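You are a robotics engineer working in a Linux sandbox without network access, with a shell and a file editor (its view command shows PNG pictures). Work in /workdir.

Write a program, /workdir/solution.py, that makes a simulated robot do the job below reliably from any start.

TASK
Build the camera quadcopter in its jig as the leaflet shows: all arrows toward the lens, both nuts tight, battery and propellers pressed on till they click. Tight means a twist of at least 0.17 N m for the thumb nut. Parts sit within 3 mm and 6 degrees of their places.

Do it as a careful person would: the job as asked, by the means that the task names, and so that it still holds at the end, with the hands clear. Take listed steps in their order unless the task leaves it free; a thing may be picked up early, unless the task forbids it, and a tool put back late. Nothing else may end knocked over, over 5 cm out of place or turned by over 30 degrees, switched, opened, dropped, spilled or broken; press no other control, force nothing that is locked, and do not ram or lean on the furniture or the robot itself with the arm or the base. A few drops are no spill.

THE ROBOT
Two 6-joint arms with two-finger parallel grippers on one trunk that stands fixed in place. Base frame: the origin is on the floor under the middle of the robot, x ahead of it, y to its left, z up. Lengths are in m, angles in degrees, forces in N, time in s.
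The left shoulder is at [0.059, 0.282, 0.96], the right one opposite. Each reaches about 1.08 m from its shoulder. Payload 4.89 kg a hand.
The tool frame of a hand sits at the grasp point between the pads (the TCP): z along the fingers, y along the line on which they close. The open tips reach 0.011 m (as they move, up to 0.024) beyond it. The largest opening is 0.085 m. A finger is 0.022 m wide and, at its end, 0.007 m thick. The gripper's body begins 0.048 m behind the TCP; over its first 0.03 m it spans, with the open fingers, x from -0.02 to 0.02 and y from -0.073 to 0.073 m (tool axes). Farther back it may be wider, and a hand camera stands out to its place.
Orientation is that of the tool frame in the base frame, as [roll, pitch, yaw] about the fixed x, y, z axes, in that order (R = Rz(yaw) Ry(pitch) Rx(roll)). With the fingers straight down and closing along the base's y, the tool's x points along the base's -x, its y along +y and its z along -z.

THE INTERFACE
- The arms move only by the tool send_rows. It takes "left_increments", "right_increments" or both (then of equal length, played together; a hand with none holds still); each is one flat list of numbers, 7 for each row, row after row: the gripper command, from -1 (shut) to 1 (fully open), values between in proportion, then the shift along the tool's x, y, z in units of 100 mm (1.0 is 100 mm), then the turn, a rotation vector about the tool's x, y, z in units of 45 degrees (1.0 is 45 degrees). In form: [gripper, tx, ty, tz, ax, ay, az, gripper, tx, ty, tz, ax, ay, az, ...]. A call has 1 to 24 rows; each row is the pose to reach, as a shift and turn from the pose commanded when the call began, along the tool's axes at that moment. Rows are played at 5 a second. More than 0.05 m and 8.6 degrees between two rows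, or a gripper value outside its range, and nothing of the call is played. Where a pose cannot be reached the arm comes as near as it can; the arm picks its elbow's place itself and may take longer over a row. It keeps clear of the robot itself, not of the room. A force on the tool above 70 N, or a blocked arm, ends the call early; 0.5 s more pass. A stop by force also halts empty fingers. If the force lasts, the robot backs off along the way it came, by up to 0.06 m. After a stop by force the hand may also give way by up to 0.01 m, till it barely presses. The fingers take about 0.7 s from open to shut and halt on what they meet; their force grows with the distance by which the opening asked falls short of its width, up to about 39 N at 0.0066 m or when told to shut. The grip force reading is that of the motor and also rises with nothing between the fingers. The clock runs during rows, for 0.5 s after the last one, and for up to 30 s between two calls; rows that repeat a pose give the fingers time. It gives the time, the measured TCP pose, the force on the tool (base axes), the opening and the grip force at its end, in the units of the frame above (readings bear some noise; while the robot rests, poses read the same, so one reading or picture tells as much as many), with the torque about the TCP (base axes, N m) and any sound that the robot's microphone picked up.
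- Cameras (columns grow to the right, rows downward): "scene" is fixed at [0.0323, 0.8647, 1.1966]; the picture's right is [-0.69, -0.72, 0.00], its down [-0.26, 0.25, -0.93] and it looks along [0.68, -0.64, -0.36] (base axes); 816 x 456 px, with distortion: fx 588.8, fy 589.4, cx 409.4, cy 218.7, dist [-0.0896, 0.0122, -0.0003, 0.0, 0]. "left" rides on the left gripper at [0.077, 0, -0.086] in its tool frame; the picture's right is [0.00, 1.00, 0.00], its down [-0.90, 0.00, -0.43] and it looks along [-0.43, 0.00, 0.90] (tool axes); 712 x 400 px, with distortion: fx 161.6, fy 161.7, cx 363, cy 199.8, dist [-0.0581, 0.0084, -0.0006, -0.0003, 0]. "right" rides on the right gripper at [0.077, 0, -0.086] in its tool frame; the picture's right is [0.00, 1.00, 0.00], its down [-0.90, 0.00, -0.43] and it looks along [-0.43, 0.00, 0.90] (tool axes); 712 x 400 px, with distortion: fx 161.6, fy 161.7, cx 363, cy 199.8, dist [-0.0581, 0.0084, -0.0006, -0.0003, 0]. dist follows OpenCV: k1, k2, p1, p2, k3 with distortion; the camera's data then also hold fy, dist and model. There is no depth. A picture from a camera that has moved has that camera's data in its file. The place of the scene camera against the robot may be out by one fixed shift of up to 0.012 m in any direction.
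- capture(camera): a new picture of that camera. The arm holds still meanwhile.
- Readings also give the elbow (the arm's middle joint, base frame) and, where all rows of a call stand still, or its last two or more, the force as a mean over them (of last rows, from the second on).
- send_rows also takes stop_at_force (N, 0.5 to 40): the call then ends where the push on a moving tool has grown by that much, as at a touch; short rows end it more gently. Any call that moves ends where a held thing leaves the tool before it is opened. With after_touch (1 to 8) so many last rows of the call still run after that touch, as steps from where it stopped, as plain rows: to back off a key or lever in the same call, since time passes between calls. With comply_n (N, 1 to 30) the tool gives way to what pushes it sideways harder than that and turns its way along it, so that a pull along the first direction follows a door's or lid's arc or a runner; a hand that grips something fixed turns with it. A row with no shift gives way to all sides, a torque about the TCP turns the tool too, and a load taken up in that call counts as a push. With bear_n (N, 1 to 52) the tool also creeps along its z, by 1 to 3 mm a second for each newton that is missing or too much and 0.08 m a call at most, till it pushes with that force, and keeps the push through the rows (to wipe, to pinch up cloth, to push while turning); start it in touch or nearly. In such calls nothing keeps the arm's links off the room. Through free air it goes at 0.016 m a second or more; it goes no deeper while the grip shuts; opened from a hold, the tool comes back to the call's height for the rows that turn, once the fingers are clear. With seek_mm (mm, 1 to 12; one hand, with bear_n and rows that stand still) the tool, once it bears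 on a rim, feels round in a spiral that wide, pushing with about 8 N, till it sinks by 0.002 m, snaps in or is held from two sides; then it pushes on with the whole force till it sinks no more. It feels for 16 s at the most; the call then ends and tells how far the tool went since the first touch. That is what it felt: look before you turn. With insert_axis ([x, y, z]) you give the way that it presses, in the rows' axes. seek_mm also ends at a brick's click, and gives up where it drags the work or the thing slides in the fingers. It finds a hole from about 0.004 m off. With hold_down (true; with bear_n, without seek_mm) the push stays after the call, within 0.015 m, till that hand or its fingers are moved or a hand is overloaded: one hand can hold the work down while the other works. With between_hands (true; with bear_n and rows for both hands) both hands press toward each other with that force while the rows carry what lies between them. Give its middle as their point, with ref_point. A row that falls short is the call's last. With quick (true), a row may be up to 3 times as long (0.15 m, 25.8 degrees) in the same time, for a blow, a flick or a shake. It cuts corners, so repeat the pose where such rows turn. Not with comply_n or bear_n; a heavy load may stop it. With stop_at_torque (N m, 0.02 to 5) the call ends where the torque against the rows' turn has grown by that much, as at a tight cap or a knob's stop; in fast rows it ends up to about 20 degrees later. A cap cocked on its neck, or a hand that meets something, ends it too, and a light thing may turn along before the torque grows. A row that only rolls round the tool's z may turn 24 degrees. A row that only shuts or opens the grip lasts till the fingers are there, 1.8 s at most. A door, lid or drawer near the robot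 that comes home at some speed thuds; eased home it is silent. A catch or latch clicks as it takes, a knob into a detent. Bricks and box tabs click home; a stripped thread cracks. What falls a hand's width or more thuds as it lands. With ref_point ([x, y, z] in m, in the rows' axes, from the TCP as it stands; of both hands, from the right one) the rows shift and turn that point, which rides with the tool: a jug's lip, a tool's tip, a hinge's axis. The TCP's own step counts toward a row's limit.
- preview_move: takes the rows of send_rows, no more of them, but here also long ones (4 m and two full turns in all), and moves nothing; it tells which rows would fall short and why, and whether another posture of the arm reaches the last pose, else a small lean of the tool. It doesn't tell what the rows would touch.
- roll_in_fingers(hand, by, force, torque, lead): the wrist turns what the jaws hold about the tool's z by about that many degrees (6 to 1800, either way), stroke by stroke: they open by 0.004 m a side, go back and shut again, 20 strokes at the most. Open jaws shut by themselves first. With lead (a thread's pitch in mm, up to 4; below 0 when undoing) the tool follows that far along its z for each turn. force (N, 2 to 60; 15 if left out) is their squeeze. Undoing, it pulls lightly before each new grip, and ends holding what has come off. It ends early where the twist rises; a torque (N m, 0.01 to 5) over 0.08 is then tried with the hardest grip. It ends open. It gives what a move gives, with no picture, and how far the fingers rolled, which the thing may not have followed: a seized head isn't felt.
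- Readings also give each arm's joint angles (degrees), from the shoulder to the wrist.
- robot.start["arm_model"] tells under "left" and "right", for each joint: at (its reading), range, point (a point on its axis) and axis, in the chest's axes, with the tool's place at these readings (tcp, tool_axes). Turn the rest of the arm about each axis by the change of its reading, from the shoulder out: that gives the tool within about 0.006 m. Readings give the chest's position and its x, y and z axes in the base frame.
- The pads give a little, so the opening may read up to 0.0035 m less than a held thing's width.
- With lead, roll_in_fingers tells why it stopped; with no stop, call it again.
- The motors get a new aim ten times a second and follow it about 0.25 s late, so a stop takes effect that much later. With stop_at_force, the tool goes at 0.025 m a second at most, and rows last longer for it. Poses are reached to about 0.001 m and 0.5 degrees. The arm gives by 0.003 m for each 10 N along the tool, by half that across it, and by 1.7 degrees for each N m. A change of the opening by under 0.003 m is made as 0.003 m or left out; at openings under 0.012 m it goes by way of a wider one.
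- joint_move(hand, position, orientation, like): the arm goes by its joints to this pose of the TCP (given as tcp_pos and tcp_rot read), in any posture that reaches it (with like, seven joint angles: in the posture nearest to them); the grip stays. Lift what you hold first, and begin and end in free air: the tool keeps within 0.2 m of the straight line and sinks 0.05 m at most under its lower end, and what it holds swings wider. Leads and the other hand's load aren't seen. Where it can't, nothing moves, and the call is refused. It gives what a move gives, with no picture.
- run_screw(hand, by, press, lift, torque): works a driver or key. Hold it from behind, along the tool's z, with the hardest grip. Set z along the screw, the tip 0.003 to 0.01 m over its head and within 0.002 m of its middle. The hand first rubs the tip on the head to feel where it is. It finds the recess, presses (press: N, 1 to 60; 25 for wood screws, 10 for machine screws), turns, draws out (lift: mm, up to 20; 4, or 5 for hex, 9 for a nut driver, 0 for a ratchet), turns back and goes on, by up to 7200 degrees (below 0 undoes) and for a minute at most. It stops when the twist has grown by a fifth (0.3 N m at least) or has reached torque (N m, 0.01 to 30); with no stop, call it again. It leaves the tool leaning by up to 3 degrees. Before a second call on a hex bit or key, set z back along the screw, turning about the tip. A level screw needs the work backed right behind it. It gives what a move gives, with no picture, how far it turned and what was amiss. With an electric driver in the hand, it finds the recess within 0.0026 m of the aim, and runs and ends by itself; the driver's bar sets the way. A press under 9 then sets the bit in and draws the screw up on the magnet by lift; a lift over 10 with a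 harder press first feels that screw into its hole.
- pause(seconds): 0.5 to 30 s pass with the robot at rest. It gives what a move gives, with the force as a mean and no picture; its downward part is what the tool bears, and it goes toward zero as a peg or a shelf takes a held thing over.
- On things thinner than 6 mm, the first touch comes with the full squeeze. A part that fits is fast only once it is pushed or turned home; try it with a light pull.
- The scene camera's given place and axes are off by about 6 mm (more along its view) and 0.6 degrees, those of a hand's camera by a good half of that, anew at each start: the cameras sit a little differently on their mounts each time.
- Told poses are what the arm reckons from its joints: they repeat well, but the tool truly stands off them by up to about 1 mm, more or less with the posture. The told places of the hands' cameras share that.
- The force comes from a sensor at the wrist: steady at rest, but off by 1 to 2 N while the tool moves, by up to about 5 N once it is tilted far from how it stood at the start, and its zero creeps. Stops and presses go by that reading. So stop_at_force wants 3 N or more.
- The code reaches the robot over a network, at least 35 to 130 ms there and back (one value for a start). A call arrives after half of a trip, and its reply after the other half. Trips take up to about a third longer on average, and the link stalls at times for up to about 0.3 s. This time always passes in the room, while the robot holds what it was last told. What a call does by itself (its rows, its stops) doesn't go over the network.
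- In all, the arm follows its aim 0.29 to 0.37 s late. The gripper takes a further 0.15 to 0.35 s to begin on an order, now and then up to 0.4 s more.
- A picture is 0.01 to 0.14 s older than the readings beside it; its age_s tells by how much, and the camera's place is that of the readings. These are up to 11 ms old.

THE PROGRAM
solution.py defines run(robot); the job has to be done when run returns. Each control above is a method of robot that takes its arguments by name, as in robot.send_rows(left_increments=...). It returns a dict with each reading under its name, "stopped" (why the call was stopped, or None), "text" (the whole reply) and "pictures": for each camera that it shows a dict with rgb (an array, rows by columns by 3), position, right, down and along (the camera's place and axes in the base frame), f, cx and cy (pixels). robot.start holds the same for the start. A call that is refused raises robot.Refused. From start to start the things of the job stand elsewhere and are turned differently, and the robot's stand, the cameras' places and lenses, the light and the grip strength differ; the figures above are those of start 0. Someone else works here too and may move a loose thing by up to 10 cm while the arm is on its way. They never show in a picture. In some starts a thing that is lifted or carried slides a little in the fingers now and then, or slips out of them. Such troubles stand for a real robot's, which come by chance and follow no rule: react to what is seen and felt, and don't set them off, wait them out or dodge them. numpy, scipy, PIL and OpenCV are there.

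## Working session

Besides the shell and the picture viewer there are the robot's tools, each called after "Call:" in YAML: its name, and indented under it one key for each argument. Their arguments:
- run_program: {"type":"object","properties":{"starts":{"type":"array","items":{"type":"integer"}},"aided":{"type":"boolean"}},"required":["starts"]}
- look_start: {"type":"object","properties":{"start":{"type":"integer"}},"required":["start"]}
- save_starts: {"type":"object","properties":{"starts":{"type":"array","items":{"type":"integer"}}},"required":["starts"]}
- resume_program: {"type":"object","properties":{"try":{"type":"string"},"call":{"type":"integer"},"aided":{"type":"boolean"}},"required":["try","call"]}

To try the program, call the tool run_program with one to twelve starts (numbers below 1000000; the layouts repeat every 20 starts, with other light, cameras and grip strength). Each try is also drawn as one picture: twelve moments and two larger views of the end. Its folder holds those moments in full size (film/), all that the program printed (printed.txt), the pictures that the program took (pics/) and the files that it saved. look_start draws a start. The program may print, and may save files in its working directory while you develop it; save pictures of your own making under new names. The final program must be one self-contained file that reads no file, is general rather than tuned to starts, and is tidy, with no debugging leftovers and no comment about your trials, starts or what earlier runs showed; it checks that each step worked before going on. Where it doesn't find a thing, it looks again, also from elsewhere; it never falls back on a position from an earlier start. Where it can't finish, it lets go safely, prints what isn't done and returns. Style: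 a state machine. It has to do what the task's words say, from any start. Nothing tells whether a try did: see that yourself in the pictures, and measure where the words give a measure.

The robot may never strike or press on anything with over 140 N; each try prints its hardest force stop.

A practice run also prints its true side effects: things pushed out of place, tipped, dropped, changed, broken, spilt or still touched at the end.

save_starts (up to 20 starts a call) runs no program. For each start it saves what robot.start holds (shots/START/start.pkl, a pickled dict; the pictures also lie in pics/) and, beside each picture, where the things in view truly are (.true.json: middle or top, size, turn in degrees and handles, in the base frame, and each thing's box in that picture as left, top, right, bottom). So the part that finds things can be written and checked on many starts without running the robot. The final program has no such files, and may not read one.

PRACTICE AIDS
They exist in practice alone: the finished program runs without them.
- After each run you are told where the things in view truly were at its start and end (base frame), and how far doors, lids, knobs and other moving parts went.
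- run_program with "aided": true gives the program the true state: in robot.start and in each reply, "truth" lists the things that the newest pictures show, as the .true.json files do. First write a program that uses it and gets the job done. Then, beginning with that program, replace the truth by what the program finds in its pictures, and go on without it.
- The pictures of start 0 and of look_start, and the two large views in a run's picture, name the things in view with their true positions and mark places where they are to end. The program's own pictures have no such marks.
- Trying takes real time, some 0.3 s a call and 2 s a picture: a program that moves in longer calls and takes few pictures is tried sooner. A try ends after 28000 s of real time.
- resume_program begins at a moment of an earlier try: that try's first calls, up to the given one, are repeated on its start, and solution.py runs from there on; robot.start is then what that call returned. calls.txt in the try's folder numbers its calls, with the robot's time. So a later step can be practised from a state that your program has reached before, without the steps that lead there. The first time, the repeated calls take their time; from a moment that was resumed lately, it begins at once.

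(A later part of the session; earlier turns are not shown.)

```bash
cd /workdir; cat dev/src/i_plan.py
```

```text
from h_world import *  # DEV


# ---------------------------------------------------------------- how each part is held, and where it goes

class Grip:
    """A way to hold a part: how the tool is turned in the part's frame, and where the fingertips end (mm)."""

    def __init__(self, rotation, tip, width, cost, pitch=0):
        self.tool = frame(rotation, tip * MM - tip_reach(width * MM) * rotation[:, 2])
        self.width, self.pitch, self.cost = width * MM, pitch, cost
        self.down = -Z


def grip_from_above(spot, width, yaw, pitch, cost, aside=0.0):
    """A grip whose pads reach down to a spot (mm), turned by yaw and pitched about their line."""
    rotation = turn(Z, yaw) @ DOWN @ turn(Y, pitch)
    rising = rotation[:, 0] * np.sign(rotation[2, 0])
    tip = np.array(spot) + aside * rotation[:, 0] + rising * (6, 6, 11.2)
    return Grip(rotation, tip, width, cost + abs(pitch) / 12, abs(pitch))


def grips(spots, width, yaws, cost=0.0, pitches=(0, 12, 24, 36), aside=0.0):
    """Grips at each of the spots, the earlier spots preferred."""
    return [grip_from_above(spot, width, yaw, pitch, cost + 0.25 * rank, aside) for rank, spot in enumerate(spots)
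            for yaw in yaws for pitch in sorted({sign * p for p in pitches for sign in (-1, 1)})]


ONE, ACROSS, SQUARE, ROUND = (0,), (0, 180), (0, 90, 180, 270), range(0, 360, 20)
BOARD_GRIPS = grips([(0, 0, 1.5), (0, 0, 3.5)], 40.2, ACROSS) + grips([(0, 0, 1.5), (0, 0, 3.5)], 40.2, (90, 270), 0.5)
HUB_GRIPS = grips([(0, 0, 1.5), (0, 0, 3.5), (0, 0, 5.5)], 14, ONE) + grips([(0, 0, 8.8)], 14, (0, 45, 90, 135), 4, (0, 20))
GRIPS = {ARM: grips([(x, 0, low) for low in (1.5, 3.5) for x in (47, 42, 80, 30, 68)], 15.8, ACROSS)
              + grips([(MOTOR, 0, 14)], 29.4, ROUND, 4),
         CLAMP: grips([(x, 0, low) for x in (3, -3, 15, -15, 28, -28) for low in (-3, -1, 0.6)], 56.2, ACROSS)
                + grips([(66, 0, 4)], 26.6, SQUARE, 4),
         SPEED: BOARD_GRIPS, FLIGHT: BOARD_GRIPS, GREEN: HUB_GRIPS, ORANGE: HUB_GRIPS,
         LENS: grips([(0, 0, 10), (0, 0, 13)], 19.6, ACROSS),
         SLEEVE: [grip for aside, cost in ((-4, 0), (4, 0), (0, 3)) for grip in grips([(0, 0, 11)], 12.7, ONE, cost, aside=aside)],
         DECK: grips([(0, 0, -2.5), (0, 0, 0.5), (6, 0, 0.5), (-6, 0, 0.5), (0, 0, 3)], 36.6, ACROSS),
         NUT: grips([(0, 0, 8.5), (0, 0, 5)], 24.6, ONE, pitches=(0, 3, 12, 24, 36)),
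         BATTERY: grips([(0, 0, 10), (8, 0, 10), (-8, 0, 10)], 29.6, ONE) + grips([(0, 0, 10)], 56.4, (90,), 4)}


def presses(top):
    """Ways to press on a part's top: the fingertips, a little apart, leave room for a shaft."""
    return [grip_from_above((0, 0, top), 8, 0, pitch, 0, 5 * np.sign(pitch)) for pitch in (0, 12, -12, 24, -24, 36, -36)]


PRESSES = {BATTERY: presses(22.3), GREEN: presses(13), ORANGE: presses(13)}

# The faces by which a part can be pinched from any side, the better ones first: the spot between them, their axis, the width.
BOARD_FACES = [(offset * along + 4.6 * Z, axis, 40.2) for offset in (0, -11, 11) for along, axis in ((X, Y), (Y, X))]
HUB_FACES = [((0, 0, 6.5), Y, 14), ((0, 0, 10.7), X, 14), ((0, 4.5, 6.5), Z, 13), ((0, -4.5, 6.5), Z, 13),
             ((0, 0, 2.3), Y, 14), ((0, 0, 0.6), X, 14)]
FACES = {ARM: [((80, 0, 5), Y, 15.8), ((MOTOR, 0, 19), Y, 29.4), ((MOTOR, 0, 19), X, 29.4), ((75, 0, 5), Z, 10.3),
               ((40, 0, 5), Z, 10.3), ((40, 0, 5), Y, 15.8)],
         CLAMP: [((x, 0, 1.5), Y, 56.2) for x in (3, -42, 66)] + [((-28, y, 1.5), Z, 3) for y in (-21, 21)],
         DECK: [((x, 0, 1.6), Y, 36.4) for x in (0, -44, 60)] + [((-40, y, 1.6), Z, 3.2) for y in (-11, 11)],
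         SPEED: BOARD_FACES, FLIGHT: BOARD_FACES, GREEN: HUB_FACES, ORANGE: HUB_FACES,
         LENS: [((0, 0, 11), Y, 19.6), ((5.2, 0, 13.7), X, 29.9), ((0, 0, 11), Z, 22)],
         SLEEVE: [((0, 0, 13), Y, 12.7), ((0, 0, 20), Y, 12.7)],
         NUT: [((0, 0, 9), Y, 24.6), ((0, 0, 7), Z, 14)],
         BATTERY: [((x, 0, 11), Y, 29.6) for x in (0, -14, 14)] + [((0, 0, 11), X, 56.4)]}

# Directions that may point down, in the tool frame, when a part is let go; and errors that the outcome has to bear.
LEANS = np.array([(pitch, roll) for pitch in range(-70, 71, 5) for roll in (0, -25, 25, -50, 50)])
SPILLS = np.array([turn(Y, pitch) @ turn(X, roll) @ Z for pitch, roll in LEANS])
WOBBLES = np.array([np.eye(3)] + [turn(axis, 8) for axis in (X, -X, Y, -Y)])


@functools.lru_cache(maxsize=None)
def pinches(kind):
    """Grips from all round, each with the way down at which letting go leaves the part nearest to upright."""
    model, found = kind.model, []
    for (rank, (spot, axis, width)), sign, angle, depth, aside in itertools.product(
            enumerate(FACES[kind]), (1, -1), range(0, 360, 15), (1.5, 4, 8), (0, -6, 6, -9.5, 9.5)):
        rotation = align(Y, sign * axis) @ turn(Y, angle)
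        grip = Grip(rotation, spot + rotation @ (aside, 0, depth), width, 3 / depth + (aside / 8) ** 2 + max(0, rank - 3))
        shapes = [hand_shape(round(width + spare)) for spare in (2.6, 9)]
        if min(shape.nearest(apply(inverse(grip.tool), model.skin), MM) for shape in shapes) < 0.4 * MM:
            continue
        downs = SPILLS @ rotation.T
        hand = apply(grip.tool, np.vstack([shapes[0].vertices, WRIST.vertices]))
        room = (downs @ model.vertices.T).max(1) - (downs @ hand.T).max(1)
        rests = model.settled(SPILLS @ WOBBLES @ rotation.T)
        askew = np.degrees(np.arccos(np.clip(-rests[..., 2], -1, 1))).max(0)
        fall = np.maximum(0, model.stature(downs) - model.stature(rests[0])) / MM
        costs = 4 * (askew > 5) + askew / 15 + 0.9 * np.sqrt(fall) + (LEANS / (45, 25)) ** 2 @ (1, 1) + np.where(room > MM, 0, np.inf)
        if costs.min() < np.inf:
            grip.down, grip.cost = downs[costs.argmin()], grip.cost + costs.min()
            found.append(grip)
    return found


class Step:
    """One part to be fitted, and its seat in the jig.

    It meets its guides at `entry` over the seat, may come to rest at `rest` over it, and is felt down to `sink` below it (mm).
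    It rides on the part of the step `carrier`, if not on the jig; the parts of the steps that it `covers` lie open till then.
    """

    def __init__(self, stage, kind, seat, entry, rest=1.6, sink=3.0, yaw=0.0, turns=None, pitch=36, carrier=None, covers=()):
        self.stage, self.kind, self.pitch = stage, kind, pitch
        self.entry, self.rest, self.sink = entry * MM, rest * MM, sink * MM
        self.seat, self.turns = frame(turn(Z, yaw), np.array(seat) * MM), turns or kind.spins
        self.carrier, self.covers, self.part = carrier, covers, None

    def place(self, world):
        return (self.carrier.part if self.carrier else world.jig).pose @ self.seat

    def holds(self, pose, seat):
        """Whether a part at this pose sits on the seat, if not yet fast."""
        off = difference(pose @ frame(origin=self.kind.model.centre), seat @ frame(origin=self.kind.model.centre))
        twist = np.degrees(abs(off[5])) if self.kind.period and not self.carrier else 0
        return np.linalg.norm(off[:2]) < 3 * MM and -6 * MM < off[2] < self.rest + 2 * MM and max(tilt(pose), twist) < 7


def leaflet_steps():
    arms = [Step(1, ARM, (0, 0, 18), 9.5, yaw=np.degrees(np.arctan2(j, i))) for i, j in CORNERS]
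    camera = Step(4, LENS, (66, 0, 31.5), 8.2, sink=0.3)
    return [*arms,
            Step(2, CLAMP, (0, 0, 28.4), 43.6, covers=arms),
            Step(3, SPEED, (0, 0, 31.5), 21),
            camera,
            Step(5, FLIGHT, (0, 0, 40.8), 12),
            *[Step(6, SLEEVE, (STUD * side, 0, 31.5), 40.5, rest=4.5) for side in (-1, 1)],
            Step(7, DECK, (0, 0, 57.8), 14.2, covers=[camera]),
            *[Step(8, NUT, (STUD * side, 0, 61), 11, rest=6.5, pitch=3) for side in (-1, 1)],
            Step(9, BATTERY, (0, 0, 61), 8, rest=6.8),
            *[Step(10, ORANGE if i == j else GREEN, (MOTOR, 0, 29.5), 14.5, rest=3.5, turns=range(0, 360, 30), carrier=arm)
              for (i, j), arm in zip(CORNERS, arms)]]


# ---------------------------------------------------------------- choosing what to do next

ASKEW = 25    # degrees of tilt from which a part has to be stood up before it can be fitted


class Access:
    """A hand with a grip on a part at some pose: what it costs, how wide the fingers may open, what is in the way."""

    def __init__(self, hand, grip, pose, cost):
        self.hand, self.grip, self.pose, self.cost = hand, grip, pose, cost
        self.tool = pose @ grip.tool
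        self.opening, self.blockers = None, None


class Move:
    """A part's way from where it lies to a step's seat or, with no step, to a free place on the table."""

    def __init__(self, part, cost, taking, leaving, step=None):
        self.part, self.cost, self.taking, self.leaving, self.step = part, cost, taking, leaving, step
        self.hand = taking.hand


class Planner:
    """Finds hands, grips and free places by which a part can be taken and put."""

    BLOCKED, DETOUR, FRESH = 8, 4, 2    # costs: of a thing in the way, of a stop on the way, of a new look

    def __init__(self, world):
        self.world, self.steps = world, leaflet_steps()
        self.seen = set()     # the parts measured from near by since the last move, each with the hand that did so
        self.misfit = None    # a part that lies on its seat, but has to be put on anew
        self.shunned = []     # places that seemed free, but where a part could not be put down

    def due(self):
        """The open steps of the earliest stage that has any."""
        todo = [step for step in self.steps if not step.part]
        return [step for step in todo if step.stage == todo[0].stage]

    def reachable(self, grip_list, poses, rise=0.03, hands=None):
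        """Every hand and grip that reaches one of the (pose, cost) pairs, the cheapest first."""
        options, pairs = [], list(itertools.product(poses, grip_list))
        tools = np.array([pose @ grip.tool for (pose, _), grip in pairs])
        lean = np.degrees(np.arccos(np.clip(-tools[:, 2, 2], -1, 1)))
        for hand in hands or self.world.hands:
            slack, roll = hand.posture(tools)
            slack = np.minimum(slack, hand.posture(frame(origin=rise * Z) @ tools)[0])
            strain = lean / 30 + np.maximum(0, 1 - slack / 0.05) + np.maximum(0, abs(roll) - 120) / 60 + abs(roll) / 1000
            options += [Access(hand, pairs[i][1], pairs[i][0][0], pairs[i][0][1] + strain[i])
                        for i in np.flatnonzero((slack > 3 * MM) & (lean < 73))]
        return sorted(options, key=lambda access: access.cost)

    def check(self, access, part, margins):
        """Whether the fingers have room, if need be once loose things are cleared away; completes the access."""
        if access.blockers is None:
            world, tool, width = self.world, access.tool, access.grip.width
            access.blockers, shut, best = [], access.hand.bodies(tool, width), np.inf
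            if world.height(shut) < 0.2 * MM:
                access.cost = np.inf
                return False
            within = 0.15 + 0.35 * np.hypot(*tool[:2, 2])
            fixed = world.cloud(world.things(part, *world.loose), tool[:3, 3], within + 0.1)
            loose = {thing: world.cloud([thing], tool[:3, 3], within) for thing in world.loose if thing is not part}
            for rank, margin in enumerate(margins):
                bodies = shut[:1] + access.hand.bodies(tool, width + 2 * margin)
                rooms = {thing: world.room(bodies, cloud, 3 * MM) for thing, cloud in loose.items() if len(cloud)}
                blockers = [thing for thing, room in rooms.items() if room < 0.6 * MM]
                room = min([world.room(bodies, fixed, 3 * MM)] + [rooms[thing] for thing in rooms if thing not in blockers])
                cost = 0.4 * rank + 0.3 * (3 - room / MM) + self.BLOCKED * len(blockers)
                if room > 0.4 * MM and cost < best and world.height(bodies) > 0:
                    best, access.opening, access.blockers = cost, width + 2 * margin, blockers
                if best < 0.4 * (rank + 1):
                    break
            access.cost += best
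        return access.cost < np.inf

    def in_the_way(self, part, pose, rise):
        """The loose things that a part would meet on its way straight up from a pose."""
        bodies = [(part.model, shifted(pose, lift * Z)) for lift in np.arange(rise, 0.045, 0.003)]
        return [thing for thing in self.world.loose if thing is not part
                and self.world.room(bodies, self.world.cloud([thing]), 2 * MM) < 1.5 * MM]

    def takings(self, part, pose=None, grip_list=None):
        poses = [((part.pose if pose is None else pose) @ twin, 0) for twin in part.kind.twins]
        accesses = self.reachable(grip_list or GRIPS[part.kind], poses)
        for access in accesses:
            access.cost += self.FRESH * ((part, access.hand) not in self.seen)
        return sorted(accesses, key=lambda access: access.cost)

    def can_take(self, access, part):
        return self.check(access, part, (5 * MM, 3.5 * MM, 2.2 * MM))

    def can_leave(self, access, part):
        return self.check(access, part, (3 * MM, 1.8 * MM))

    def seatings(self, step):
        seat = step.place(self.world)
        poses = [(seat @ frame(turn(Z, yaw)), 0.02 * abs(wrap(2 * yaw)) * bool(step.carrier)) for yaw in step.turns]
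        return self.reachable([grip for grip in GRIPS[step.kind] if grip.pitch <= step.pitch], poses, step.entry + 6 * MM)

    def cheapest(self, accesses, usable, part, limit=np.inf):
        """The access that costs least once its room is counted, if any is usable below the limit."""
        best = None
        for access in accesses:
            if access.cost < limit - 0.3 and usable(access, part) and access.cost < limit:
                best, limit = access, access.cost
        return best

    def best_move(self, part, takings, leavings, step=None):
        """The cheapest way, if any, to take a part and leave it again with one hand and grip."""
        best, limit, groups = None, np.inf, {}
        for side, accesses in enumerate((takings, leavings)):
            for access in accesses:
                groups.setdefault((access.hand, access.grip), ([], []))[side].append(access)
        pairs = [(grip.cost + ends[0][0].cost + ends[1][0].cost, grip, *ends)
                 for (_, grip), ends in groups.items() if all(ends)]
        for least, grip, takings, leavings in sorted(pairs, key=lambda pair: pair[0]):
            if least > limit - 0.3:
                break
            taking = self.cheapest(takings, self.can_take, part, limit - grip.cost)
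            leaving = taking and self.cheapest(leavings, self.can_leave, part, limit - grip.cost - taking.cost)
            if leaving:
                limit = grip.cost + taking.cost + leaving.cost
                best = Move(part, limit, taking, leaving, step)
        return best

    def free_places(self, part, down=-Z):
        """(pose, cost) pairs at which a part could stand on the bare table with this direction of its own pointing down."""
        world, step, places = self.world, 5 * MM, []
        grid = plan_grid(world.jig.pose[:3, 3], (0.45, 0.7), step)

        def cells(points):
            return tuple(np.clip(np.rint((points[..., k] - grid[0, 0, k]) / step), 0, grid.shape[1 - k] - 1).astype(int)
                         for k in (1, 0))

        bare = inset(world.rim, grid) > 0.015
        bare[cells(world.cloud(world.things(part)))] = False
        room, spots = ndimage.distance_transform_edt(bare) * step, grid[::4, ::4].reshape(-1, 3)
        detour = sum(np.linalg.norm((spots - end)[:, :2], axis=1) for end in (part.centre, world.jig.pose[:3, 3]))
        strain = np.maximum(0, np.mean([np.linalg.norm((spots - hand.base)[:, :2], axis=1) for hand in world.hands], 0) - 0.66)
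        strain += sum(0.5 * (np.linalg.norm((spots - place)[:, :2], axis=1) < 0.1) for place in self.shunned)
        for yaw in range(0, 360, 30):
            pose = lying(part.model, turn(Z, yaw) @ align(down, -Z))
            least = room[cells(spots[:, None] + apply(pose, part.model.skin[::7]))].min(1)
            costs = 2 * detour + 12 * strain + 60 * np.maximum(0, 0.045 - least)
            good = np.flatnonzero(least > 0.019)
            places += [(shifted(pose, spots[i]), costs[i]) for i in good[np.argsort(costs[good])][:150:3]]
        return sorted(places, key=lambda place: place[1])

    def relay(self, part, takings, onward=None):
        """A move to a free place; with onward (accesses to a seat), one from which the part can go on to that seat."""
        best, tries = None, 0
        for pose, cost in self.free_places(part) if self.cheapest(takings, self.can_take, part) else ():
            if best and (tries > 12 or cost > best.cost):
                break
            move = self.best_move(part, takings, self.reachable(GRIPS[part.kind], [(pose, cost)]))
            if move and onward:
                sequel = self.best_move(part, self.takings(part, pose), onward)
                move.cost += sequel.cost - self.FRESH if sequel else np.inf
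            tries += bool(best)
            if move and move.cost < (best.cost if best else np.inf):
                best = move
        return best

    def leaving_for(self, part, taking):
        """The best access by which a part, once taken so, can be left on a free place."""
        leavings = self.reachable([taking.grip], self.free_places(part, taking.grip.down), hands=[taking.hand])
        return self.cheapest(leavings, self.can_leave, part, self.BLOCKED + 4)

    def putting_down(self, move):
        """A move that takes the part now held to a free place instead, and to another one if it was bound for one."""
        self.shunned += [] if move.step else [move.leaving.tool[:3, 3]]
        leaving = self.leaving_for(move.part, move.taking)
        return leaving and not leaving.blockers and Move(move.part, leaving.cost, move.taking, leaving)

    def turning(self, part):
        """A move that leaves a part on a free place, as near upright as one grip can turn it."""
        takings = self.takings(part, grip_list=pinches(part.kind))
        for taking in takings:
            taking.cost += taking.grip.cost
        takings.sort(key=lambda taking: taking.cost)
        for _ in range(12):
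            taking = self.cheapest(takings, self.can_take, part)
            leaving = taking and self.leaving_for(part, taking)
            if leaving or not taking:
                return leaving and Move(part, taking.cost + leaving.cost, taking, leaving)
            takings = [other for other in takings if other.hand is not taking.hand
                       or angle_between(other.grip.tool[:3, 2], taking.grip.tool[:3, 2]) > 5 or other.grip.down @ taking.grip.down < 0.99]
        return None

    def clearing(self, part):
        """A move that gets a part out of the way."""
        return tilt(part.pose) < ASKEW and self.relay(part, self.takings(part)) or self.turning(part)

    def shut_in(self, move):
        """The loose things that could hardly be got at any more once a part is on its seat."""
        if not move.step:
            return []
        outline = cKDTree(apply(move.leaving.pose, move.part.model.skin)[:, :2])
        return [thing for thing in self.world.loose if thing is not move.part
                and (outline.query(thing.centre[:2])[0] < 0.035 or outline.query(thing.skin[:, :2])[0].min() < 5 * MM)]

    def unhindered(self, move, waiting=()):
        """The move itself or, if loose things hinder it, a move that clears one of them away."""
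        if not move:
            return None
        part, blockers = move.part, move.taking.blockers + move.leaving.blockers
        nuisances = self.in_the_way(part, part.pose, 4 * MM) + self.in_the_way(part, move.leaving.pose, 0) + self.shut_in(move)
        for thing in blockers + nuisances:
            clearing = thing not in waiting and self.unhindered(self.clearing(thing), (*waiting, part))
            if clearing:
                return clearing
        return None if blockers else move

    def staying(self, step):
        """A move of no length, if a loose part has come to lie on a step's seat."""
        for part in (part for part in self.world.loose if part.kind is step.kind and part is not self.misfit):
            seatings = self.seatings(step) if self.world.on_jig(part) else []
            near = [access for access in seatings if step.holds(part.pose, access.pose)]
            leaving = self.cheapest(near, self.can_leave, part)
            if leaving:
                return Move(part, 0, leaving, leaving, step)
        return None

    def next_move(self):
        """The move that does most for one of the steps that are due, if there is one."""
        return next(filter(None, itertools.chain(map(self.staying, self.due()), map(self.move_for, self.due()))), None)

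    def move_for(self, step):
        """The move that brings a step nearest to being done, if there is one."""
        world, seatings = self.world, self.seatings(step)
        strays = [thing for thing in world.loose if world.on_jig(thing)]
        for stray in strays:
            move = (stray.kind is not step.kind or tilt(stray.pose) > ASKEW) and self.unhindered(self.clearing(stray))
            if move:
                return move
        parts = [part for part in world.loose if part.kind is step.kind]
        takings = {part: self.takings(part) for part in parts if tilt(part.pose) < ASKEW}
        moves = list(filter(None, (self.best_move(part, takings[part], seatings, step) for part in takings)))
        if min((move.cost for move in moves), default=np.inf) > self.FRESH + self.DETOUR + 2:
            for move in filter(None, (self.relay(part, takings[part], seatings) for part in takings)):
                move.cost += self.DETOUR
                moves.append(move)
        moves.sort(key=lambda move: (move.part not in strays, move.cost))
        return next(filter(None, map(self.unhindered, itertools.chain(moves, map(self.turning, parts)))), None)
```

```bash
cd /workdir; cat dev/src/g_motion.py dev/src/h_world.py
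```

```text
from c_hand_shape import *  # DEV
from d_edges import *  # DEV


# ---------------------------------------------------------------- moving a hand

class Setback(Exception):
    """A step did not work out; the job goes on from a new look."""


class Ear:
    """Follows the push fits by their sounds: a snap as one goes home, a pop as one comes off."""

    def __init__(self):
        self.clicked = False    # the part being fitted is home
        self.alarmed = False    # one that was fitted earlier has come off

    def listen(self, reply):
        heard = str(reply.get("heard"))
        self.clicked |= "snap" in heard or "click" in heard
        if "pop" in heard:
            self.alarmed, self.clicked = self.alarmed or not self.clicked, False
        return reply


class Hand:
    """One arm with its gripper and camera."""

    def __init__(self, robot, side, ear):
        self.robot, self.side, self.ear = robot, side, ear
        chain, chest = robot.start["arm_model"][side], np.array(robot.start["chest position"])
        points, axes = np.array(chain["point"]) + chest, np.array(chain["axis"])
        self.base, self.outward = points[0], np.sign(points[0][1])
        in_plane = points - np.outer(points @ axes[1], axes[1])
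        self.span = np.linalg.norm(np.diff(in_plane[2:5], axis=0), axis=1).sum()
        self.offset = (points[6] - points[0]) @ axes[1]
        self.knuckle = abs((points[6] - points[5]) @ axes[5])
        self.length = abs((chain["tcp"] + chest - points[5]) @ axes[6])
        self.links = Model([prism(oblong(-170, 70, -55, 55), -55, 55, "hand", edges=""),
                            prism(oblong(-155, -45, 0, -1.5 * self.offset / MM), -55, 55, "hand", edges="")])
        self.mount, self.bias = np.eye(4), np.zeros(3)
        self.load, self.hold, self.sight, self.held_width = None, None, None, None
        self.read(robot.start)
        self.opening = min(self.width, FULL_OPENING)

    def read(self, reply):
        angles = reply[self.side + "_tcp_rot"]
        self.pose = frame(Rotation.from_euler("xyz", angles, degrees=True).as_matrix(),
                          reply[self.side + "_tcp_pos"] + self.bias)
        self.width = reply[self.side + "_width"]
        self.force = np.array(reply[self.side + "_contact_force"])
        self.twist = -self.pose[:3, 2] @ reply[self.side + "_moment"]
        self.reply = reply  # DEV
        return self.ear.listen(reply)

    def gripping(self):
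        return abs(self.width - self.held_width) < 2.5 * MM

    def wrist(self, position, pointing):
        """The wrist's centre, the two axes that lead to it, and how much of the arm's span is left over."""
        centre = position - self.length * pointing
        x, y, _ = (centre - self.base).T
        bearing = np.arctan2(y, x) - np.arcsin(np.clip(self.offset / np.hypot(x, y), -1, 1))
        lateral = np.array([-np.sin(bearing), np.cos(bearing), 0 * bearing]).T
        link = unit(cross(pointing, lateral))
        stretch = centre - self.knuckle * link - self.base - self.offset * lateral
        return centre, link, lateral, self.span - np.linalg.norm(stretch, axis=-1)

    def posture(self, pose):
        """For a pose or a stack of them: the reach left over (below zero if there is none), and the last joint's angle.

        The wrist also has to stay well ahead of both shoulders, and the hand must not fold back against the forearm.
        """
        centre, link, lateral, slack = self.wrist(pose[..., :3, 3], pose[..., :3, 2])
        roll = np.degrees(np.arctan2((link * pose[..., :3, 1]).sum(-1), -(link * pose[..., :3, 0]).sum(-1)))
        folded = self.outward * (lateral * pose[..., :3, 2]).sum(-1)
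        slack = np.minimum.reduce([slack, centre[..., 0] - self.base[0] - 0.32, 0.4 * (0.81 - folded)])
        return np.where(abs(roll) < 168, slack, -1.0), roll

    def bodies(self, tool, opening):
        """The gripper, its camera and the wrist's links as (model, pose) pairs."""
        centre, link, lateral, _ = self.wrist(tool[:3, 3], tool[:3, 2])
        return [(hand_shape(int(round(min(opening, FULL_OPENING) / MM))), tool), (WRIST, tool),
                (self.links, frame(np.array([link, lateral, cross(link, lateral)]).T, centre))]

    def roll(self, pose):
        return self.posture(pose)[1]

    def reaches(self, pose, spare=5 * MM):
        return self.posture(pose)[0] > spare

    def posed(self, position, pointing, roll):
        link = self.wrist(position, pointing)[1]
        return frame(np.array([-link, cross(link, pointing), pointing]).T @ turn(Z, roll), position)

    def glide(self, start, goal, pace):
        """Poses from start to goal, a row apart, that never wind the last joint through its stop."""
        rolls = self.roll(start), self.roll(goal)
        distance = np.linalg.norm(goal[:3, 3] - start[:3, 3])
        count = int(np.ceil(max(distance / (48 * MM), abs(rolls[1] - rolls[0]) / 8.3, 1e-6) / pace))
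        while True:
            poses = [self.posed(start[:3, 3] + share * (goal[:3, 3] - start[:3, 3]),
                                unit(start[:3, 2] + share * (goal[:3, 2] - start[:3, 2])),
                                rolls[0] + share * (rolls[1] - rolls[0]))
                     for share in np.arange(1, count + 1) / count]
            turns = [np.linalg.norm(difference(b, a)[3:]) for a, b in zip([start] + poses, poses)]
            if np.degrees(max(turns)) < 8.3 * pace:
                return poses
            count += 1

    def send(self, steps, **options):
        """Send steps from the pose last commanded, with the opening last asked for. Gives the reason for a stop."""
        grip = np.clip(2 * self.opening / FULL_OPENING - 1, -1, 1)
        rows = [np.r_[grip, step[:3, 3] / 0.1, np.degrees(rotvec(step[:3, :3])) / 45] for step in steps]
        return self.read(self.robot.send_rows(**{self.side + "_increments": np.concatenate(rows).tolist()}, **options))["stopped"]

    def play(self, poses, **options):
        """Go through the poses, a row for each. Gives the reason if the hand was stopped or held back."""
        stopped = None
        while poses and not stopped:
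            steps = [inverse(self.pose) @ pose for pose in poses[:24]]
            turns = np.cumsum([np.linalg.norm(difference(b, a)[3:]) for a, b in zip([np.eye(4)] + steps, steps)])
            steps = steps[:max(1, int((np.degrees(turns) < 175).sum()))]
            goal, poses = poses[len(steps) - 1], poses[len(steps) - 1:] if len(steps) < len(poses) else []
            stopped = self.send(steps, **options) or ("bear_n" not in options and self.catch_up(goal))
            if self.load and not self.gripping():
                raise Setback(f"the {self.load.kind.name} slipped out of the fingers")
        return stopped

    def catch_up(self, goal):
        """Close the gap that a long move may leave. If the hand is held back instead, stop pushing, and say so."""
        pushed = np.zeros(3)
        for share in (0, 1):
            lag = goal[:3, 3] - self.pose[:3, 3]
            if np.linalg.norm(lag) < 1.8 * MM:
                return None
            note("lag", lag / MM, mmdeg(difference(goal, self.pose))[3:], self.force)  # DEV
            if np.linalg.norm(self.force) < 8:
                if share * np.linalg.norm(lag) > 12 * MM:
                    return "out of reach"
                pushed += share * lag
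                self.nudge(share * lag)
        lag = goal[:3, 3] - self.pose[:3, 3]
        if np.linalg.norm(lag) < 2.5 * MM:
            return None
        self.nudge(-lag - pushed)
        return "held back"

    def nudge(self, shift):
        shares = np.linspace(0, 1, 2 + int(np.linalg.norm(shift) / 0.04))[1:]
        self.send([frame(origin=share * shift @ self.pose[:3, :3]) for share in shares])

    def move(self, *goals, pace=1.0, settle=1):
        """Go through free air by way of the goals."""
        poses, start = [], self.pose
        for goal in goals:
            poses += self.glide(start, goal, pace) if np.abs(goal - start).max() > 1e-6 else []
            start = goal
        stopped = self.play(poses + [start] * settle, quick=pace > 1)
        if stopped and "left the tool" in stopped and len(goals) == 1:
            stopped = self.play(self.glide(self.pose, start, 1) + [start] * settle)
        if stopped and np.linalg.norm(self.pose[:3, 3] - start[:3, 3]) > 4 * MM:
            raise Setback(f"the {self.side} hand did not get where it was sent ({stopped})")

    def short_of(self, goal, way):
        return (goal[:3, 3] - self.pose[:3, 3]) @ way

    def feel(self, goal, way, step, force):
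        """Go to the goal along a direction, in steps of this length, till the push grows by the force. True if it did."""
        distance = self.short_of(goal, way)
        count = max(1, int(np.ceil(abs(distance) / step)))
        poses = [shifted(goal, -way * left) for left in np.linspace(distance, 0, count + 1)[1:]]
        return bool(self.play(poses, stop_at_force=force))

    def bear(self, force):
        """Push down on what the hand touches. The arm yields outward under a load, so the push leans inward."""
        way = unit(0.12 * unit((self.base - self.pose[:3, 3]) * [1, 1, 0]) - Z)
        self.feel(shifted(self.pose, (3 + 0.8 * force) * MM * way), way, 1.5 * MM, force)

    def seek(self, millimetres):
        """Bear down lightly and feel round for the guide that the held part has just missed."""
        self.play([self.pose] * 3, bear_n=8, seek_mm=millimetres, insert_axis=(-self.pose[2, :3]).tolist())

    def set_opening(self, opening):
        self.opening = opening
        self.play([self.pose] * 2)

    def back_off(self, distance):
        """Draw the fingers back along their length as far as the arm's reach allows, or upward if they are held back."""
        goals = [shifted(self.pose, -share * distance * self.pose[:3, 2]) for share in (1, 0.75, 0.5, 0.25)]
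        try:
            self.move(next((goal for goal in goals if self.reaches(goal, 0)), goals[-1]))
        except Setback:
            self.feel(shifted(self.pose, distance * Z), Z, 5 * MM, 10)

    def look(self):
        picture = self.ear.listen(self.robot.capture(camera=self.side))["pictures"][self.side]
        view = View(picture, self.pose, self.mount)
        view.screens = self.bodies(self.pose, self.width)[:1]
        view.number = len(RECORD)  # DEV
        RECORD.append(dict(picture, side=self.side, tool=self.pose, width=self.width, tag=list(TAG), mount=self.mount))  # DEV
        return view
from f_jig import *  # DEV
from g_motion import *  # DEV


# ---------------------------------------------------------------- what stands on the table, and getting about

class World:
    """The table with the jig, the parts and whatever else must not be hit."""

    BERTH = 14 * MM

    def __init__(self, hands):
        self.hands = hands
        self.jig, self.rim = None, None
        self.fixtures, self.seated, self.loose = [], [], []

    @property
    def table(self):
        return self.jig.pose[2, 3]

    def things(self, *but):
        return [thing for thing in [self.jig, *self.fixtures, *self.seated, *self.loose] if thing not in but]

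    def cloud(self, things, near=None, within=np.inf):
        """Surface points of the things, optionally only those near a point as seen from above."""
        points = np.vstack([np.zeros((0, 3))] + [thing.skin for thing in things if near is None
                                                 or np.linalg.norm((thing.centre - near)[:2]) < within + thing.model.radius])
        return points if near is None else points[np.linalg.norm((points - near)[:, :2], axis=1) < within]

    def room(self, bodies, cloud, enough):
        """How far the (model, pose) bodies stay from the cloud, counted up to enough."""
        least = enough
        for model, pose in bodies:
            corners = apply(pose, model.vertices)
            low, high = corners.min(0), corners.max(0)
            points = cloud[cloud[:, 2] > low[2] - enough]
            points = points[((points > low - enough) & (points < high + enough)).all(1)]
            least = min(least, model.nearest(apply(inverse(pose), points), enough))
        return least

    def height(self, bodies):
        """How far the bodies stay above the table."""
        return min(apply(pose, model.vertices)[:, 2].min() for model, pose in bodies) - self.table

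    def clearance(self, hand, tool, cloud, enough):
        """How far a hand at this pose, and what it holds, stay from the cloud and the table."""
        bodies = hand.bodies(tool, max(hand.opening, hand.width))
        bodies += [(hand.load.model, tool @ hand.hold)] if hand.load else []
        return min(self.room(bodies, cloud, enough), self.height(bodies))

    def headroom(self, part, pose):
        """How far a part has to rise from a pose to be clear of all that stands within its outline."""
        skin = apply(pose, part.model.skin)
        cloud = self.cloud(self.things(part), apply(pose, part.model.centre), part.model.radius + 5 * MM)
        within = cloud[cKDTree(skin[:, :2]).query(cloud[:, :2])[0] < 3 * MM]
        return max(0.0, within[:, 2].max(initial=0) - skin[:, 2].min())

    def on_jig(self, thing):
        return np.abs(apply(inverse(self.jig.pose), thing.centre)[:2]).max() < 0.1

    def rest_pose(self, hand):
        return hand.posed(hand.base + (0.36, 0.2 * hand.outward, 0.06), -Z, 0)

    def park(self, hand):
        if np.linalg.norm(hand.pose[:3, 3] - self.rest_pose(hand)[:3, 3]) > 0.02:
            self.go(hand, self.rest_pose(hand))

    def travel(self, hand, goal, settle=1):
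        """Bring a hand to the goal, with the other one out of its way."""
        for other in self.hands:
            if other is not hand:
                self.park(other)
        self.go(hand, goal, settle)

    def go(self, hand, goal, settle=1):
        route = self.route(hand, goal)
        if not route:
            raise Setback(f"there is no clear way for the {hand.side} hand")
        low = min(hand.pose[2, 3], goal[2, 3]) < self.table + 0.1
        hand.move(*route, pace=1.0 if hand.load or low else 2.0, settle=settle)

    def route(self, hand, goal):
        """Poses that lead a hand to the goal: straight if there is room, else up, across and down."""
        cloud, start = self.cloud(self.things(hand.load)), hand.pose
        ends = [(pose[:3, 3], self.clearance(hand, pose, cloud, self.BERTH)) for pose in (start, goal)]

        def passable(a, b, upright):
            for pose in hand.glide(a, b, 0.3):
                needs = [room - MM + 0.3 * np.linalg.norm((pose[:3, 3] - at) * [1, 1, not upright]) for at, room in ends]
                need = min(3 * MM if upright else self.BERTH, *needs)
                if not hand.reaches(pose, 0) or self.clearance(hand, pose, cloud, self.BERTH) < need:
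                    return False
            return True

        def routes():
            yield [goal]
            for back, height in itertools.product((0, 0.05, 0.12, 0.2), (0.065, 0.09, 0.125, 0.17, 0.3)):
                first, last = (self.raised(hand, pose, height) for pose in (start, goal))
                aside = [self.raised(hand, shifted(pose, -back * X), height) for pose in (first, last)] if back else []
                yield [first, *aside, last, goal]

        for route in routes():
            legs = list(itertools.pairwise([start] + route))
            if all(passable(a, b, len(legs) > 1 and i in (0, len(legs) - 1)) for i, (a, b) in enumerate(legs)):
                return route
        return None

    def raised(self, hand, pose, height):
        """The pose lifted to this height over the table, and drawn in as far as the arm's reach demands."""
        pose = shifted(pose, Z * max(0, self.table + height - pose[2, 3]))
        roll, inward = hand.roll(pose), unit((hand.base - pose[:3, 3]) * [1, 1, 0])
        for step in np.arange(0, 0.15, 0.004):
            drawn = hand.posed(pose[:3, 3] + step * inward, pose[:3, 2], roll)
            if hand.reaches(drawn):
                return drawn
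        return pose

    def viewpoint(self, hand, target, eye, like, size=0.0, give=0.3):
        """A pose with the camera near eye and the target in clear view, turned as much like `like` as may be."""
        cloud = self.cloud(self.things(hand.load), near=eye, within=0.4 + give)
        outward = unit((eye - hand.base) * [1, 1, 0])
        options = itertools.product(range(-180, 180, 30), (0, 8, 16, 26, 38), np.arange(0, give + 0.001, 0.02),
                                    (0, 0.015, 0.03, 0.05, 0.08))
        for yaw, lean, back, rise in sorted(options, key=lambda option: np.abs(option) @ (1, 2.5, 1500, 400)):
            rotation, spot = turn(np.cross(outward, Z), lean) @ turn(Z, yaw) @ like, eye - back * outward + rise * Z
            x, y, z = (target - spot) @ rotation @ CAMERA[:3, :3]
            extent = np.degrees(size / np.linalg.norm(target - spot))
            if not (-50 + extent < np.degrees(np.arctan2(y, z)) < 4 - extent and abs(x) < z) or rotation[2, 2] > -0.65:
                continue
            tool = frame(rotation, spot - rotation @ CAMERA[:3, 3])
            if hand.reaches(tool, 8 * MM) and self.clearance(hand, tool, cloud, 0.013) > 0.012:
                return tool
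        return None

    def observe(self, hand, target, eye, like, size=0.0, give=0.3):
        """A list with the view of the target from near eye; empty if the hand can't get there."""
        tool = self.viewpoint(hand, target, eye, like, size, give)
        if tool is None or not self.route(hand, tool):
            return []
        self.travel(hand, tool, settle=2)
        return [hand.look().balance(self.jig.pose)]
```

```bash
cd /workdir; ls runs/041_start222; grep -n "" runs/041_start222/log.txt | sed -n '/call=26[0-9]/,/call=29[4-9]/p' | cut -c1-260 | head -70; sed -n 275,296p runs/041_start222/calls.txt | cut -c1-300
```

```text
calls.txt
ck115.pkl
ck139.pkl
ck161.pkl
ck184.pkl
ck203.pkl
ck227.pkl
ck249.pkl
ck270.pkl
ck280.pkl
ck292.pkl
ck294.pkl
ck336.pkl
ck374.pkl
ck416.pkl
ck456.pkl
ck75.pkl
ck98.pkl
film
film.png
log.pkl
log.txt
pics
printed.txt
shown.pkl
solution.py
210:== insert t=438 call=262 cpu=40
211:felt [-0.42 -0.36 -0.22 -0.1   0.1  -0.13] [-0.8  0.   2.2]
212:== release t=443 call=264 cpu=40
213:== verify t=446 call=266 cpu=40
214:seat [ 0.04 -0.8   0.01  0.    0.    0.33] 0.61
215:verify [-0.13 -0.28 -0.    0.08 -0.06 -0.02] 0.5 [0.5  0.52 0.25 0.43 0.24]
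216:== record t=450 call=270 cpu=40
217:== choose t=450 call=270 cpu=40
218:CHECKPOINT 270 seated 7
219:choose flight controller fit right 3.13 0 [ 0.86 -0.38  0.74] [ 0.63 -0.05  0.8 ] tilts [0. 0. 0. 0.]
220:== inspect t=450 call=270 cpu=41
221:remeasure flight controller 2 [0.72, 0.56, 0.6, 0.57] [-0.43 -0.77  0.   -0.   -0.    1.36] 0.0
222:grounded 0.0
223:== choose t=458 call=274 cpu=41
224:choose flight controller fit right 1.13 0 [ 0.86 -0.38  0.74] [ 0.63 -0.05  0.8 ] tilts [0. 0. 0. 0.]
225:== take t=458 call=274 cpu=41
226:down [ 0.04 -0.31  0.52  0.    0.   -0.03] [-0.4  0.2  0.8]
227:shut 0.0 40.2 [-0.4  0.3  0.8] 25.6
228:SETBACK the fingers did not close on the flight controller as they should
229:== recover t=464 call=277 cpu=41
230:   > 278 pause {'seconds': 1} 
231:== choose t=468 call=280 cpu=41
232:CHECKPOINT 280 seated 7
233:choose flight controller fit right 3.13 0 [ 0.86 -0.38  0.74] [ 0.63 -0.05  0.8 ] tilts [0. 0. 0. 0.]
234:== inspect t=468 call=280 cpu=42
235:remeasure flight controller 2 [0.0, 0.0, 0.0, 0.0] [  1.86   1.74  -0.     0.    -0.   -91.06] 0.0
236:rummage flight controller [(2.6, 0.39, 471, 96), (2.59, 0.4, 480, 96), (2.59, 0.37, 470, 96), (2.56, 0.38, 478, 96)]
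237:== choose t=482 call=292 cpu=46
238:CHECKPOINT 292 seated 7
239:== examine t=482 call=292 cpu=46
240:   > 293 send_rows {'quick': True} stops so far: 1, the hardest at 70 N | stopped in row 7 (right hand): the force on the tool passed its limit at 70 N (the readings are from after the stop); the commanded pose is now the measured one
241:SETBACK the right hand did not get where it was sent (stopped in row 7 (right hand): the force on the tool passed its limit at 70 N (the readings are from after the stop); the commanded pose is now the measured one)
242:== recover t=487 call=293 cpu=46
243:   > 294 pause {'seconds': 1} stops so far: 1, the hardest at 70 N
244:== choose t=489 call=294 cpu=46
275 459.4 s send_rows
276 461.6 s send_rows
277 463.6 s send_rows
278 465.2 s pause
279 467.2 s send_rows
280 468.4 s send_rows
281 470.2 s send_rows
282 470.3 s capture
283 471.9 s send_rows
284 472.1 s capture
285 475.6 s send_rows
286 475.7 s capture
287 478.1 s send_rows
288 478.2 s capture
289 480.1 s send_rows
290 480.2 s capture
291 481.8 s send_rows
292 481.9 s capture
293 487.3 s send_rows
294 488.9 s pause
295 500.9 s send_rows
296 501.9 s send_rows
```

```bash
cd /workdir; cat dev/exp/harness.py; cat dev/shown.py; cat dev/t_fuzz.py; cat dev/t_draw.py
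```

```text
import pickle, time, os, json, traceback, re
CONF = {}  # CONF
KINDS = {k.name: k for k in TRAYS + PARTS}
class Done(BaseException): pass
class Counting:
    def __init__(s, robot): s.r = robot; s.start = robot.start; s.Refused = robot.Refused
    def __getattr__(s, name):
        def call(**kw):
            CALLS[0] += 1
            out = getattr(s.r, name)(**kw)
            if name != 'capture' and (out.get('stopped') or name != 'send_rows' or 'bear_n' in kw or re.search('sound|heard', out['text'], re.I)):
                note('   >', CALLS[0], name, {k: v for k, v in kw.items() if 'incr' not in k and 'axis' not in k}, brief(out))
            return out
        return call
def brief(out):
    return ' | '.join(l for l in out['text'].split('\n') if not re.match(r'(left|right|chest|time)[_ :]', l)).replace('the force on the tool changed by as much as was asked', 'F').replace("; the commanded pose now lies on the row's line, as far along as the tool got", '')[:420]
def sound(hand): return ''
def checkpoint(job):
    w = job.world; n = sum(bool(s.part) for s in job.steps)
    pack = lambda L: [(t.kind.name if t.kind else 'leaflet', t.pose, t.quality) for t in L]
    if job.planner.seen: return
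    pickle.dump(dict(start={k: job.robot.start[k] for k in ('arm_model', 'chest position')}, call=CALLS[0], jig=w.jig.pose, rim=w.rim, fixtures=pack(w.fixtures), seated=pack(w.seated), loose=pack(w.loose),
                     hands=[(h.mount, h.bias, h.opening) for h in w.hands], steps=[w.seated.index(s.part) if s.part else None for s in job.steps]), open(f'ck{CALLS[0]}.pkl', 'wb'))
    note('CHECKPOINT', CALLS[0], 'seated', n)
    if n >= CONF.get('stop', 99): raise Done
def restore(job, ck):
    w = job.world
    unpack = lambda L: [Thing(KINDS[n].model if n in KINDS else LEAFLET, T, KINDS.get(n)) for n, T, q in L]
    w.jig, w.rim, w.fixtures, w.seated, w.loose = Thing(JIG, ck['jig']), ck['rim'], unpack(ck['fixtures']), unpack(ck['seated']), unpack(ck['loose'])
    for t, (n, T, q) in zip(w.seated, ck['seated']): t.quality = min(q, 0.55)
    for h, v in zip(w.hands, ck['hands']): h.mount, h.bias, h.opening = v
    for s, i in zip(job.steps, ck['steps']): s.part = None if i is None else w.seated[i]
    for h in w.hands: h.read(job.robot.start)
    CALLS[0] = ck['call']
def run(robot):
    t0 = time.time(); robot = Counting(robot); ck = None
    if robot.start['time'] > 0:
        ck = pickle.load(open(CONF['resume'], 'rb'))
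        robot.start = {**ck['start'], **robot.start}
        if 'left_tcp_pos' not in robot.start: robot.start = {**robot.start, **robot.pause(seconds=0.5)}; ck['call'] += 1
    job = Job(robot)
    try:
        if ck: restore(job, ck)
        if ck: job.surveyed = True
        if 'pre' in globals(): pre(job)
        job.run(job.choose if ck else job.survey)
    except Done: pass
    except Exception: note(traceback.format_exc()); print(traceback.format_exc()[-500:])
    open('log.txt', 'w').write('\n'.join(LOG) + '\n')
    pickle.dump(RECORD, open('log.pkl', 'wb')); pickle.dump(SHOWN, open('shown.pkl', 'wb'))
    print('real', round(time.time() - t0), 'cpu', round(time.process_time()), 'seated', len(job.world.seated))
"""shown.py run [tag words] : overlays recorded by show()"""
import sys; sys.path[:0]=['/workdir/dev']
from common import *
from types import SimpleNamespace as NS
d=glob.glob(f'/workdir/runs/{sys.argv[1]}*/')[0]; R=pickle.load(open(d+'log.pkl','rb')); S=pickle.load(open(d+'shown.pkl','rb'))
words=[w for w in sys.argv[2:] if not w[0].isdigit()]; rng=[w for w in sys.argv[2:] if w[0].isdigit()]
S=[s for s in S if all(any(x in str(s[1]) for x in w.split('|')) for w in words)]
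if rng: a,b=map(int,rng[0].split('-')); S=[s for s in S if a<=s[0]<=b]
ims=[]
for n,tag,px,nr,off,w in S[:24]:
    if not len(px): continue
    v=NS(rgb=R[n]['rgb'],size=np.array([712,400])); k=max(1.5,min(6,450/(np.ptp(px,axis=0).max()+24)))
    im=overlay(v,[NS(pixels=px,normal=nr,offset=off,weight=w)],k); ImageDraw.Draw(im).text((2,2),f'{n} {tag}',fill='yellow'); ims.append(im)
cols=4 if len(ims)<=12 else 6
sheet(ims,cols=cols,cell=(1800//cols,1500//cols)); print(len(S))
"""planning loop offline: from a checkpoint (path) or a layout with random drops: t_fuzz.py ck.pkl | layout seed0 seed1"""
import sys; sys.path[:0]=['/workdir/dev']
from t_plan import *
def from_ck(path):
    ck=pickle.load(open(path,'rb')); w=mkworld(int(path.split('start')[1].split('/')[0])%20)
    un=lambda L:[Thing(K[n].model if n in K else LEAFLET,T,K.get(n)) for n,T,q in L]
    w.jig,w.rim,w.fixtures,w.seated,w.loose=Thing(JIG,ck['jig']),ck['rim'],un(ck['fixtures']),un(ck['seated']),un(ck['loose'])
    P=Planner(w)
    for s,i in zip(P.steps,ck['steps']): s.part=None if i is None else w.seated[i]
    return w,P
def drop(w,part,a,b,rng):
    others=w.things(part)
    for _ in range(200):
        d=unit(rng.normal(size=3)) if rng.random()<.6 else -Z
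        R=turn(Z,rng.uniform(0,360))@align(part.model.settled(d) if d[2]>-1 else -Z,-Z)
        c=a+(b-a)*rng.random()+rng.normal(size=3)*.02
        T=shifted(lying(part.model,R),np.r_[c[:2],w.table])
        for lift in (0,6*MM):
            t=Thing(part.model,shifted(T,lift*Z+.2*MM*Z),part.kind)
            if lift and not w.on_jig(t): continue
            if inset(w.rim,t.centre)>.01 and all(o.model.nearest(apply(inverse(o.pose),t.skin),MM)>0 for o in neighbours(t,others)):
                part.pose=min((shifted(T,lift*Z)@e for e in part.kind.ends),key=tilt); return True
def play(w,P,rng=None,p=0):
    txt='';eff=0;worst=0;bad=False
    while P.due():
        eff+=1; t1=time.time(); m=P.next_move(); worst=max(worst,time.time()-t1)
        if not m or eff>45:
            txt+=f" {P.due()[0].kind.name[:3]}:{'LOOP' if m else 'NONE'}"; bad=True; break
        if m.taking is not m.leaving and (m.part,m.hand) not in P.seen: P.seen.add((m.part,m.hand)); txt+='.'; continue
        P.seen.clear(); t0=tilt(m.part.pose); name=m.part.kind.name[:3]
        if rng and rng.random()<p and drop(w,m.part,m.part.centre,apply(m.leaving.pose,m.part.model.centre),rng):
            txt+=f" !{name}{tilt(m.part.pose):.0f}{'J' if w.on_jig(m.part) else ''}"; continue
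        m.part.pose=m.leaving.pose
        if m.step: w.loose.remove(m.part); w.seated.append(m.part); m.step.part=m.part; eff=0; continue
        R=m.leaving.pose[:3,:3]; R=align(R@m.part.model.settled(-R[2]),-Z)@R
        m.part.pose=shifted(lying(m.part.model,R),np.r_[m.part.centre[:2],w.table])
        m.part.pose=min((m.part.pose@e for e in m.part.kind.ends),key=tilt)
        txt+=f' [{name}'+(f'T{t0:.0f}>{tilt(m.part.pose):.0f}' if t0>25 or tilt(m.part.pose)>1 else '')+']'
    return bad,worst,re.sub(r'\.{1,}',lambda x:'' ,txt),max(map(len,re.findall(r'\.+',txt)),default=0)
import re
if __name__=='__main__':
    if sys.argv[1].endswith('pkl'): print(play(*from_ck(sys.argv[1])))
    else:
        for seed in range(int(sys.argv[1]),int(sys.argv[2])):
            w=mkworld(seed%20); P=Planner(w); t=time.time(); bad,worst,txt,_=play(w,P,np.random.default_rng(seed),.2)
            print(seed,'BAD' if bad else 'ok',f'{time.time()-t:.0f}s/{worst:.0f}',txt,flush=True)
            if bad:
                pack=lambda L:[(t.kind.name if t.kind else 'leaflet',t.pose,t.quality) for t in L]
                import os; os.makedirs(f'/tmp/fz/start{seed}',exist_ok=True)
                pickle.dump(dict(jig=w.jig.pose,rim=w.rim,fixtures=pack(w.fixtures),seated=pack(w.seated),loose=pack(w.loose),steps=[w.seated.index(s.part) if s.part else None for s in P.steps]),open(f'/tmp/fz/start{seed}/ck.pkl','wb'))
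import sys; sys.path[:0]=['/workdir/dev']
from t_fuzz import *
COL=dict(grey='gray',dark='black',white='white',metal='silver',laden='pink')
def draw(w,mark=(),s=700,box=(.35,1.15,-.55,.75)):
    im=Image.new('RGB',(int((box[3]-box[2])*s),int((box[1]-box[0])*s)),(200,180,140)); d=ImageDraw.Draw(im)
    px=lambda P:[((box[3]-p[1])*s,(box[1]-p[0])*s) for p in P]
    S=[(apply(t.pose,x.vertices),x.colour) for t in w.things() for x in t.model.bulk]
    for V,c in sorted(S,key=lambda v:v[0][:,2].max()):
        d.polygon(px(V[ConvexHull(V[:,:2],qhull_options='QJ').vertices]),fill=COL.get(c,c),outline='dimgray')
    for t in mark:
        (u,v),=px([t.centre]); d.ellipse([u-6,v-6,u+6,v+6],outline='cyan',width=2)
    return im
if __name__=='__main__':
    ims=[]
    for a in sys.argv[1:]:
        w,P=from_ck(a if a.endswith('pkl') else f'/tmp/fz/start{a}/ck.pkl'); kinds={s.kind for s in P.due()}
        parts=[t for t in w.loose if t.kind in kinds]; im=draw(w,parts); ImageDraw.Draw(im).text((2,2),a,fill='blue'); ims.append(im)
        print(a,[(t.kind.name[:3],(t.centre/MM).round().tolist(),round(tilt(t.pose))) for t in parts])
    sheet(ims,cols=2,cell=(910,560))
```

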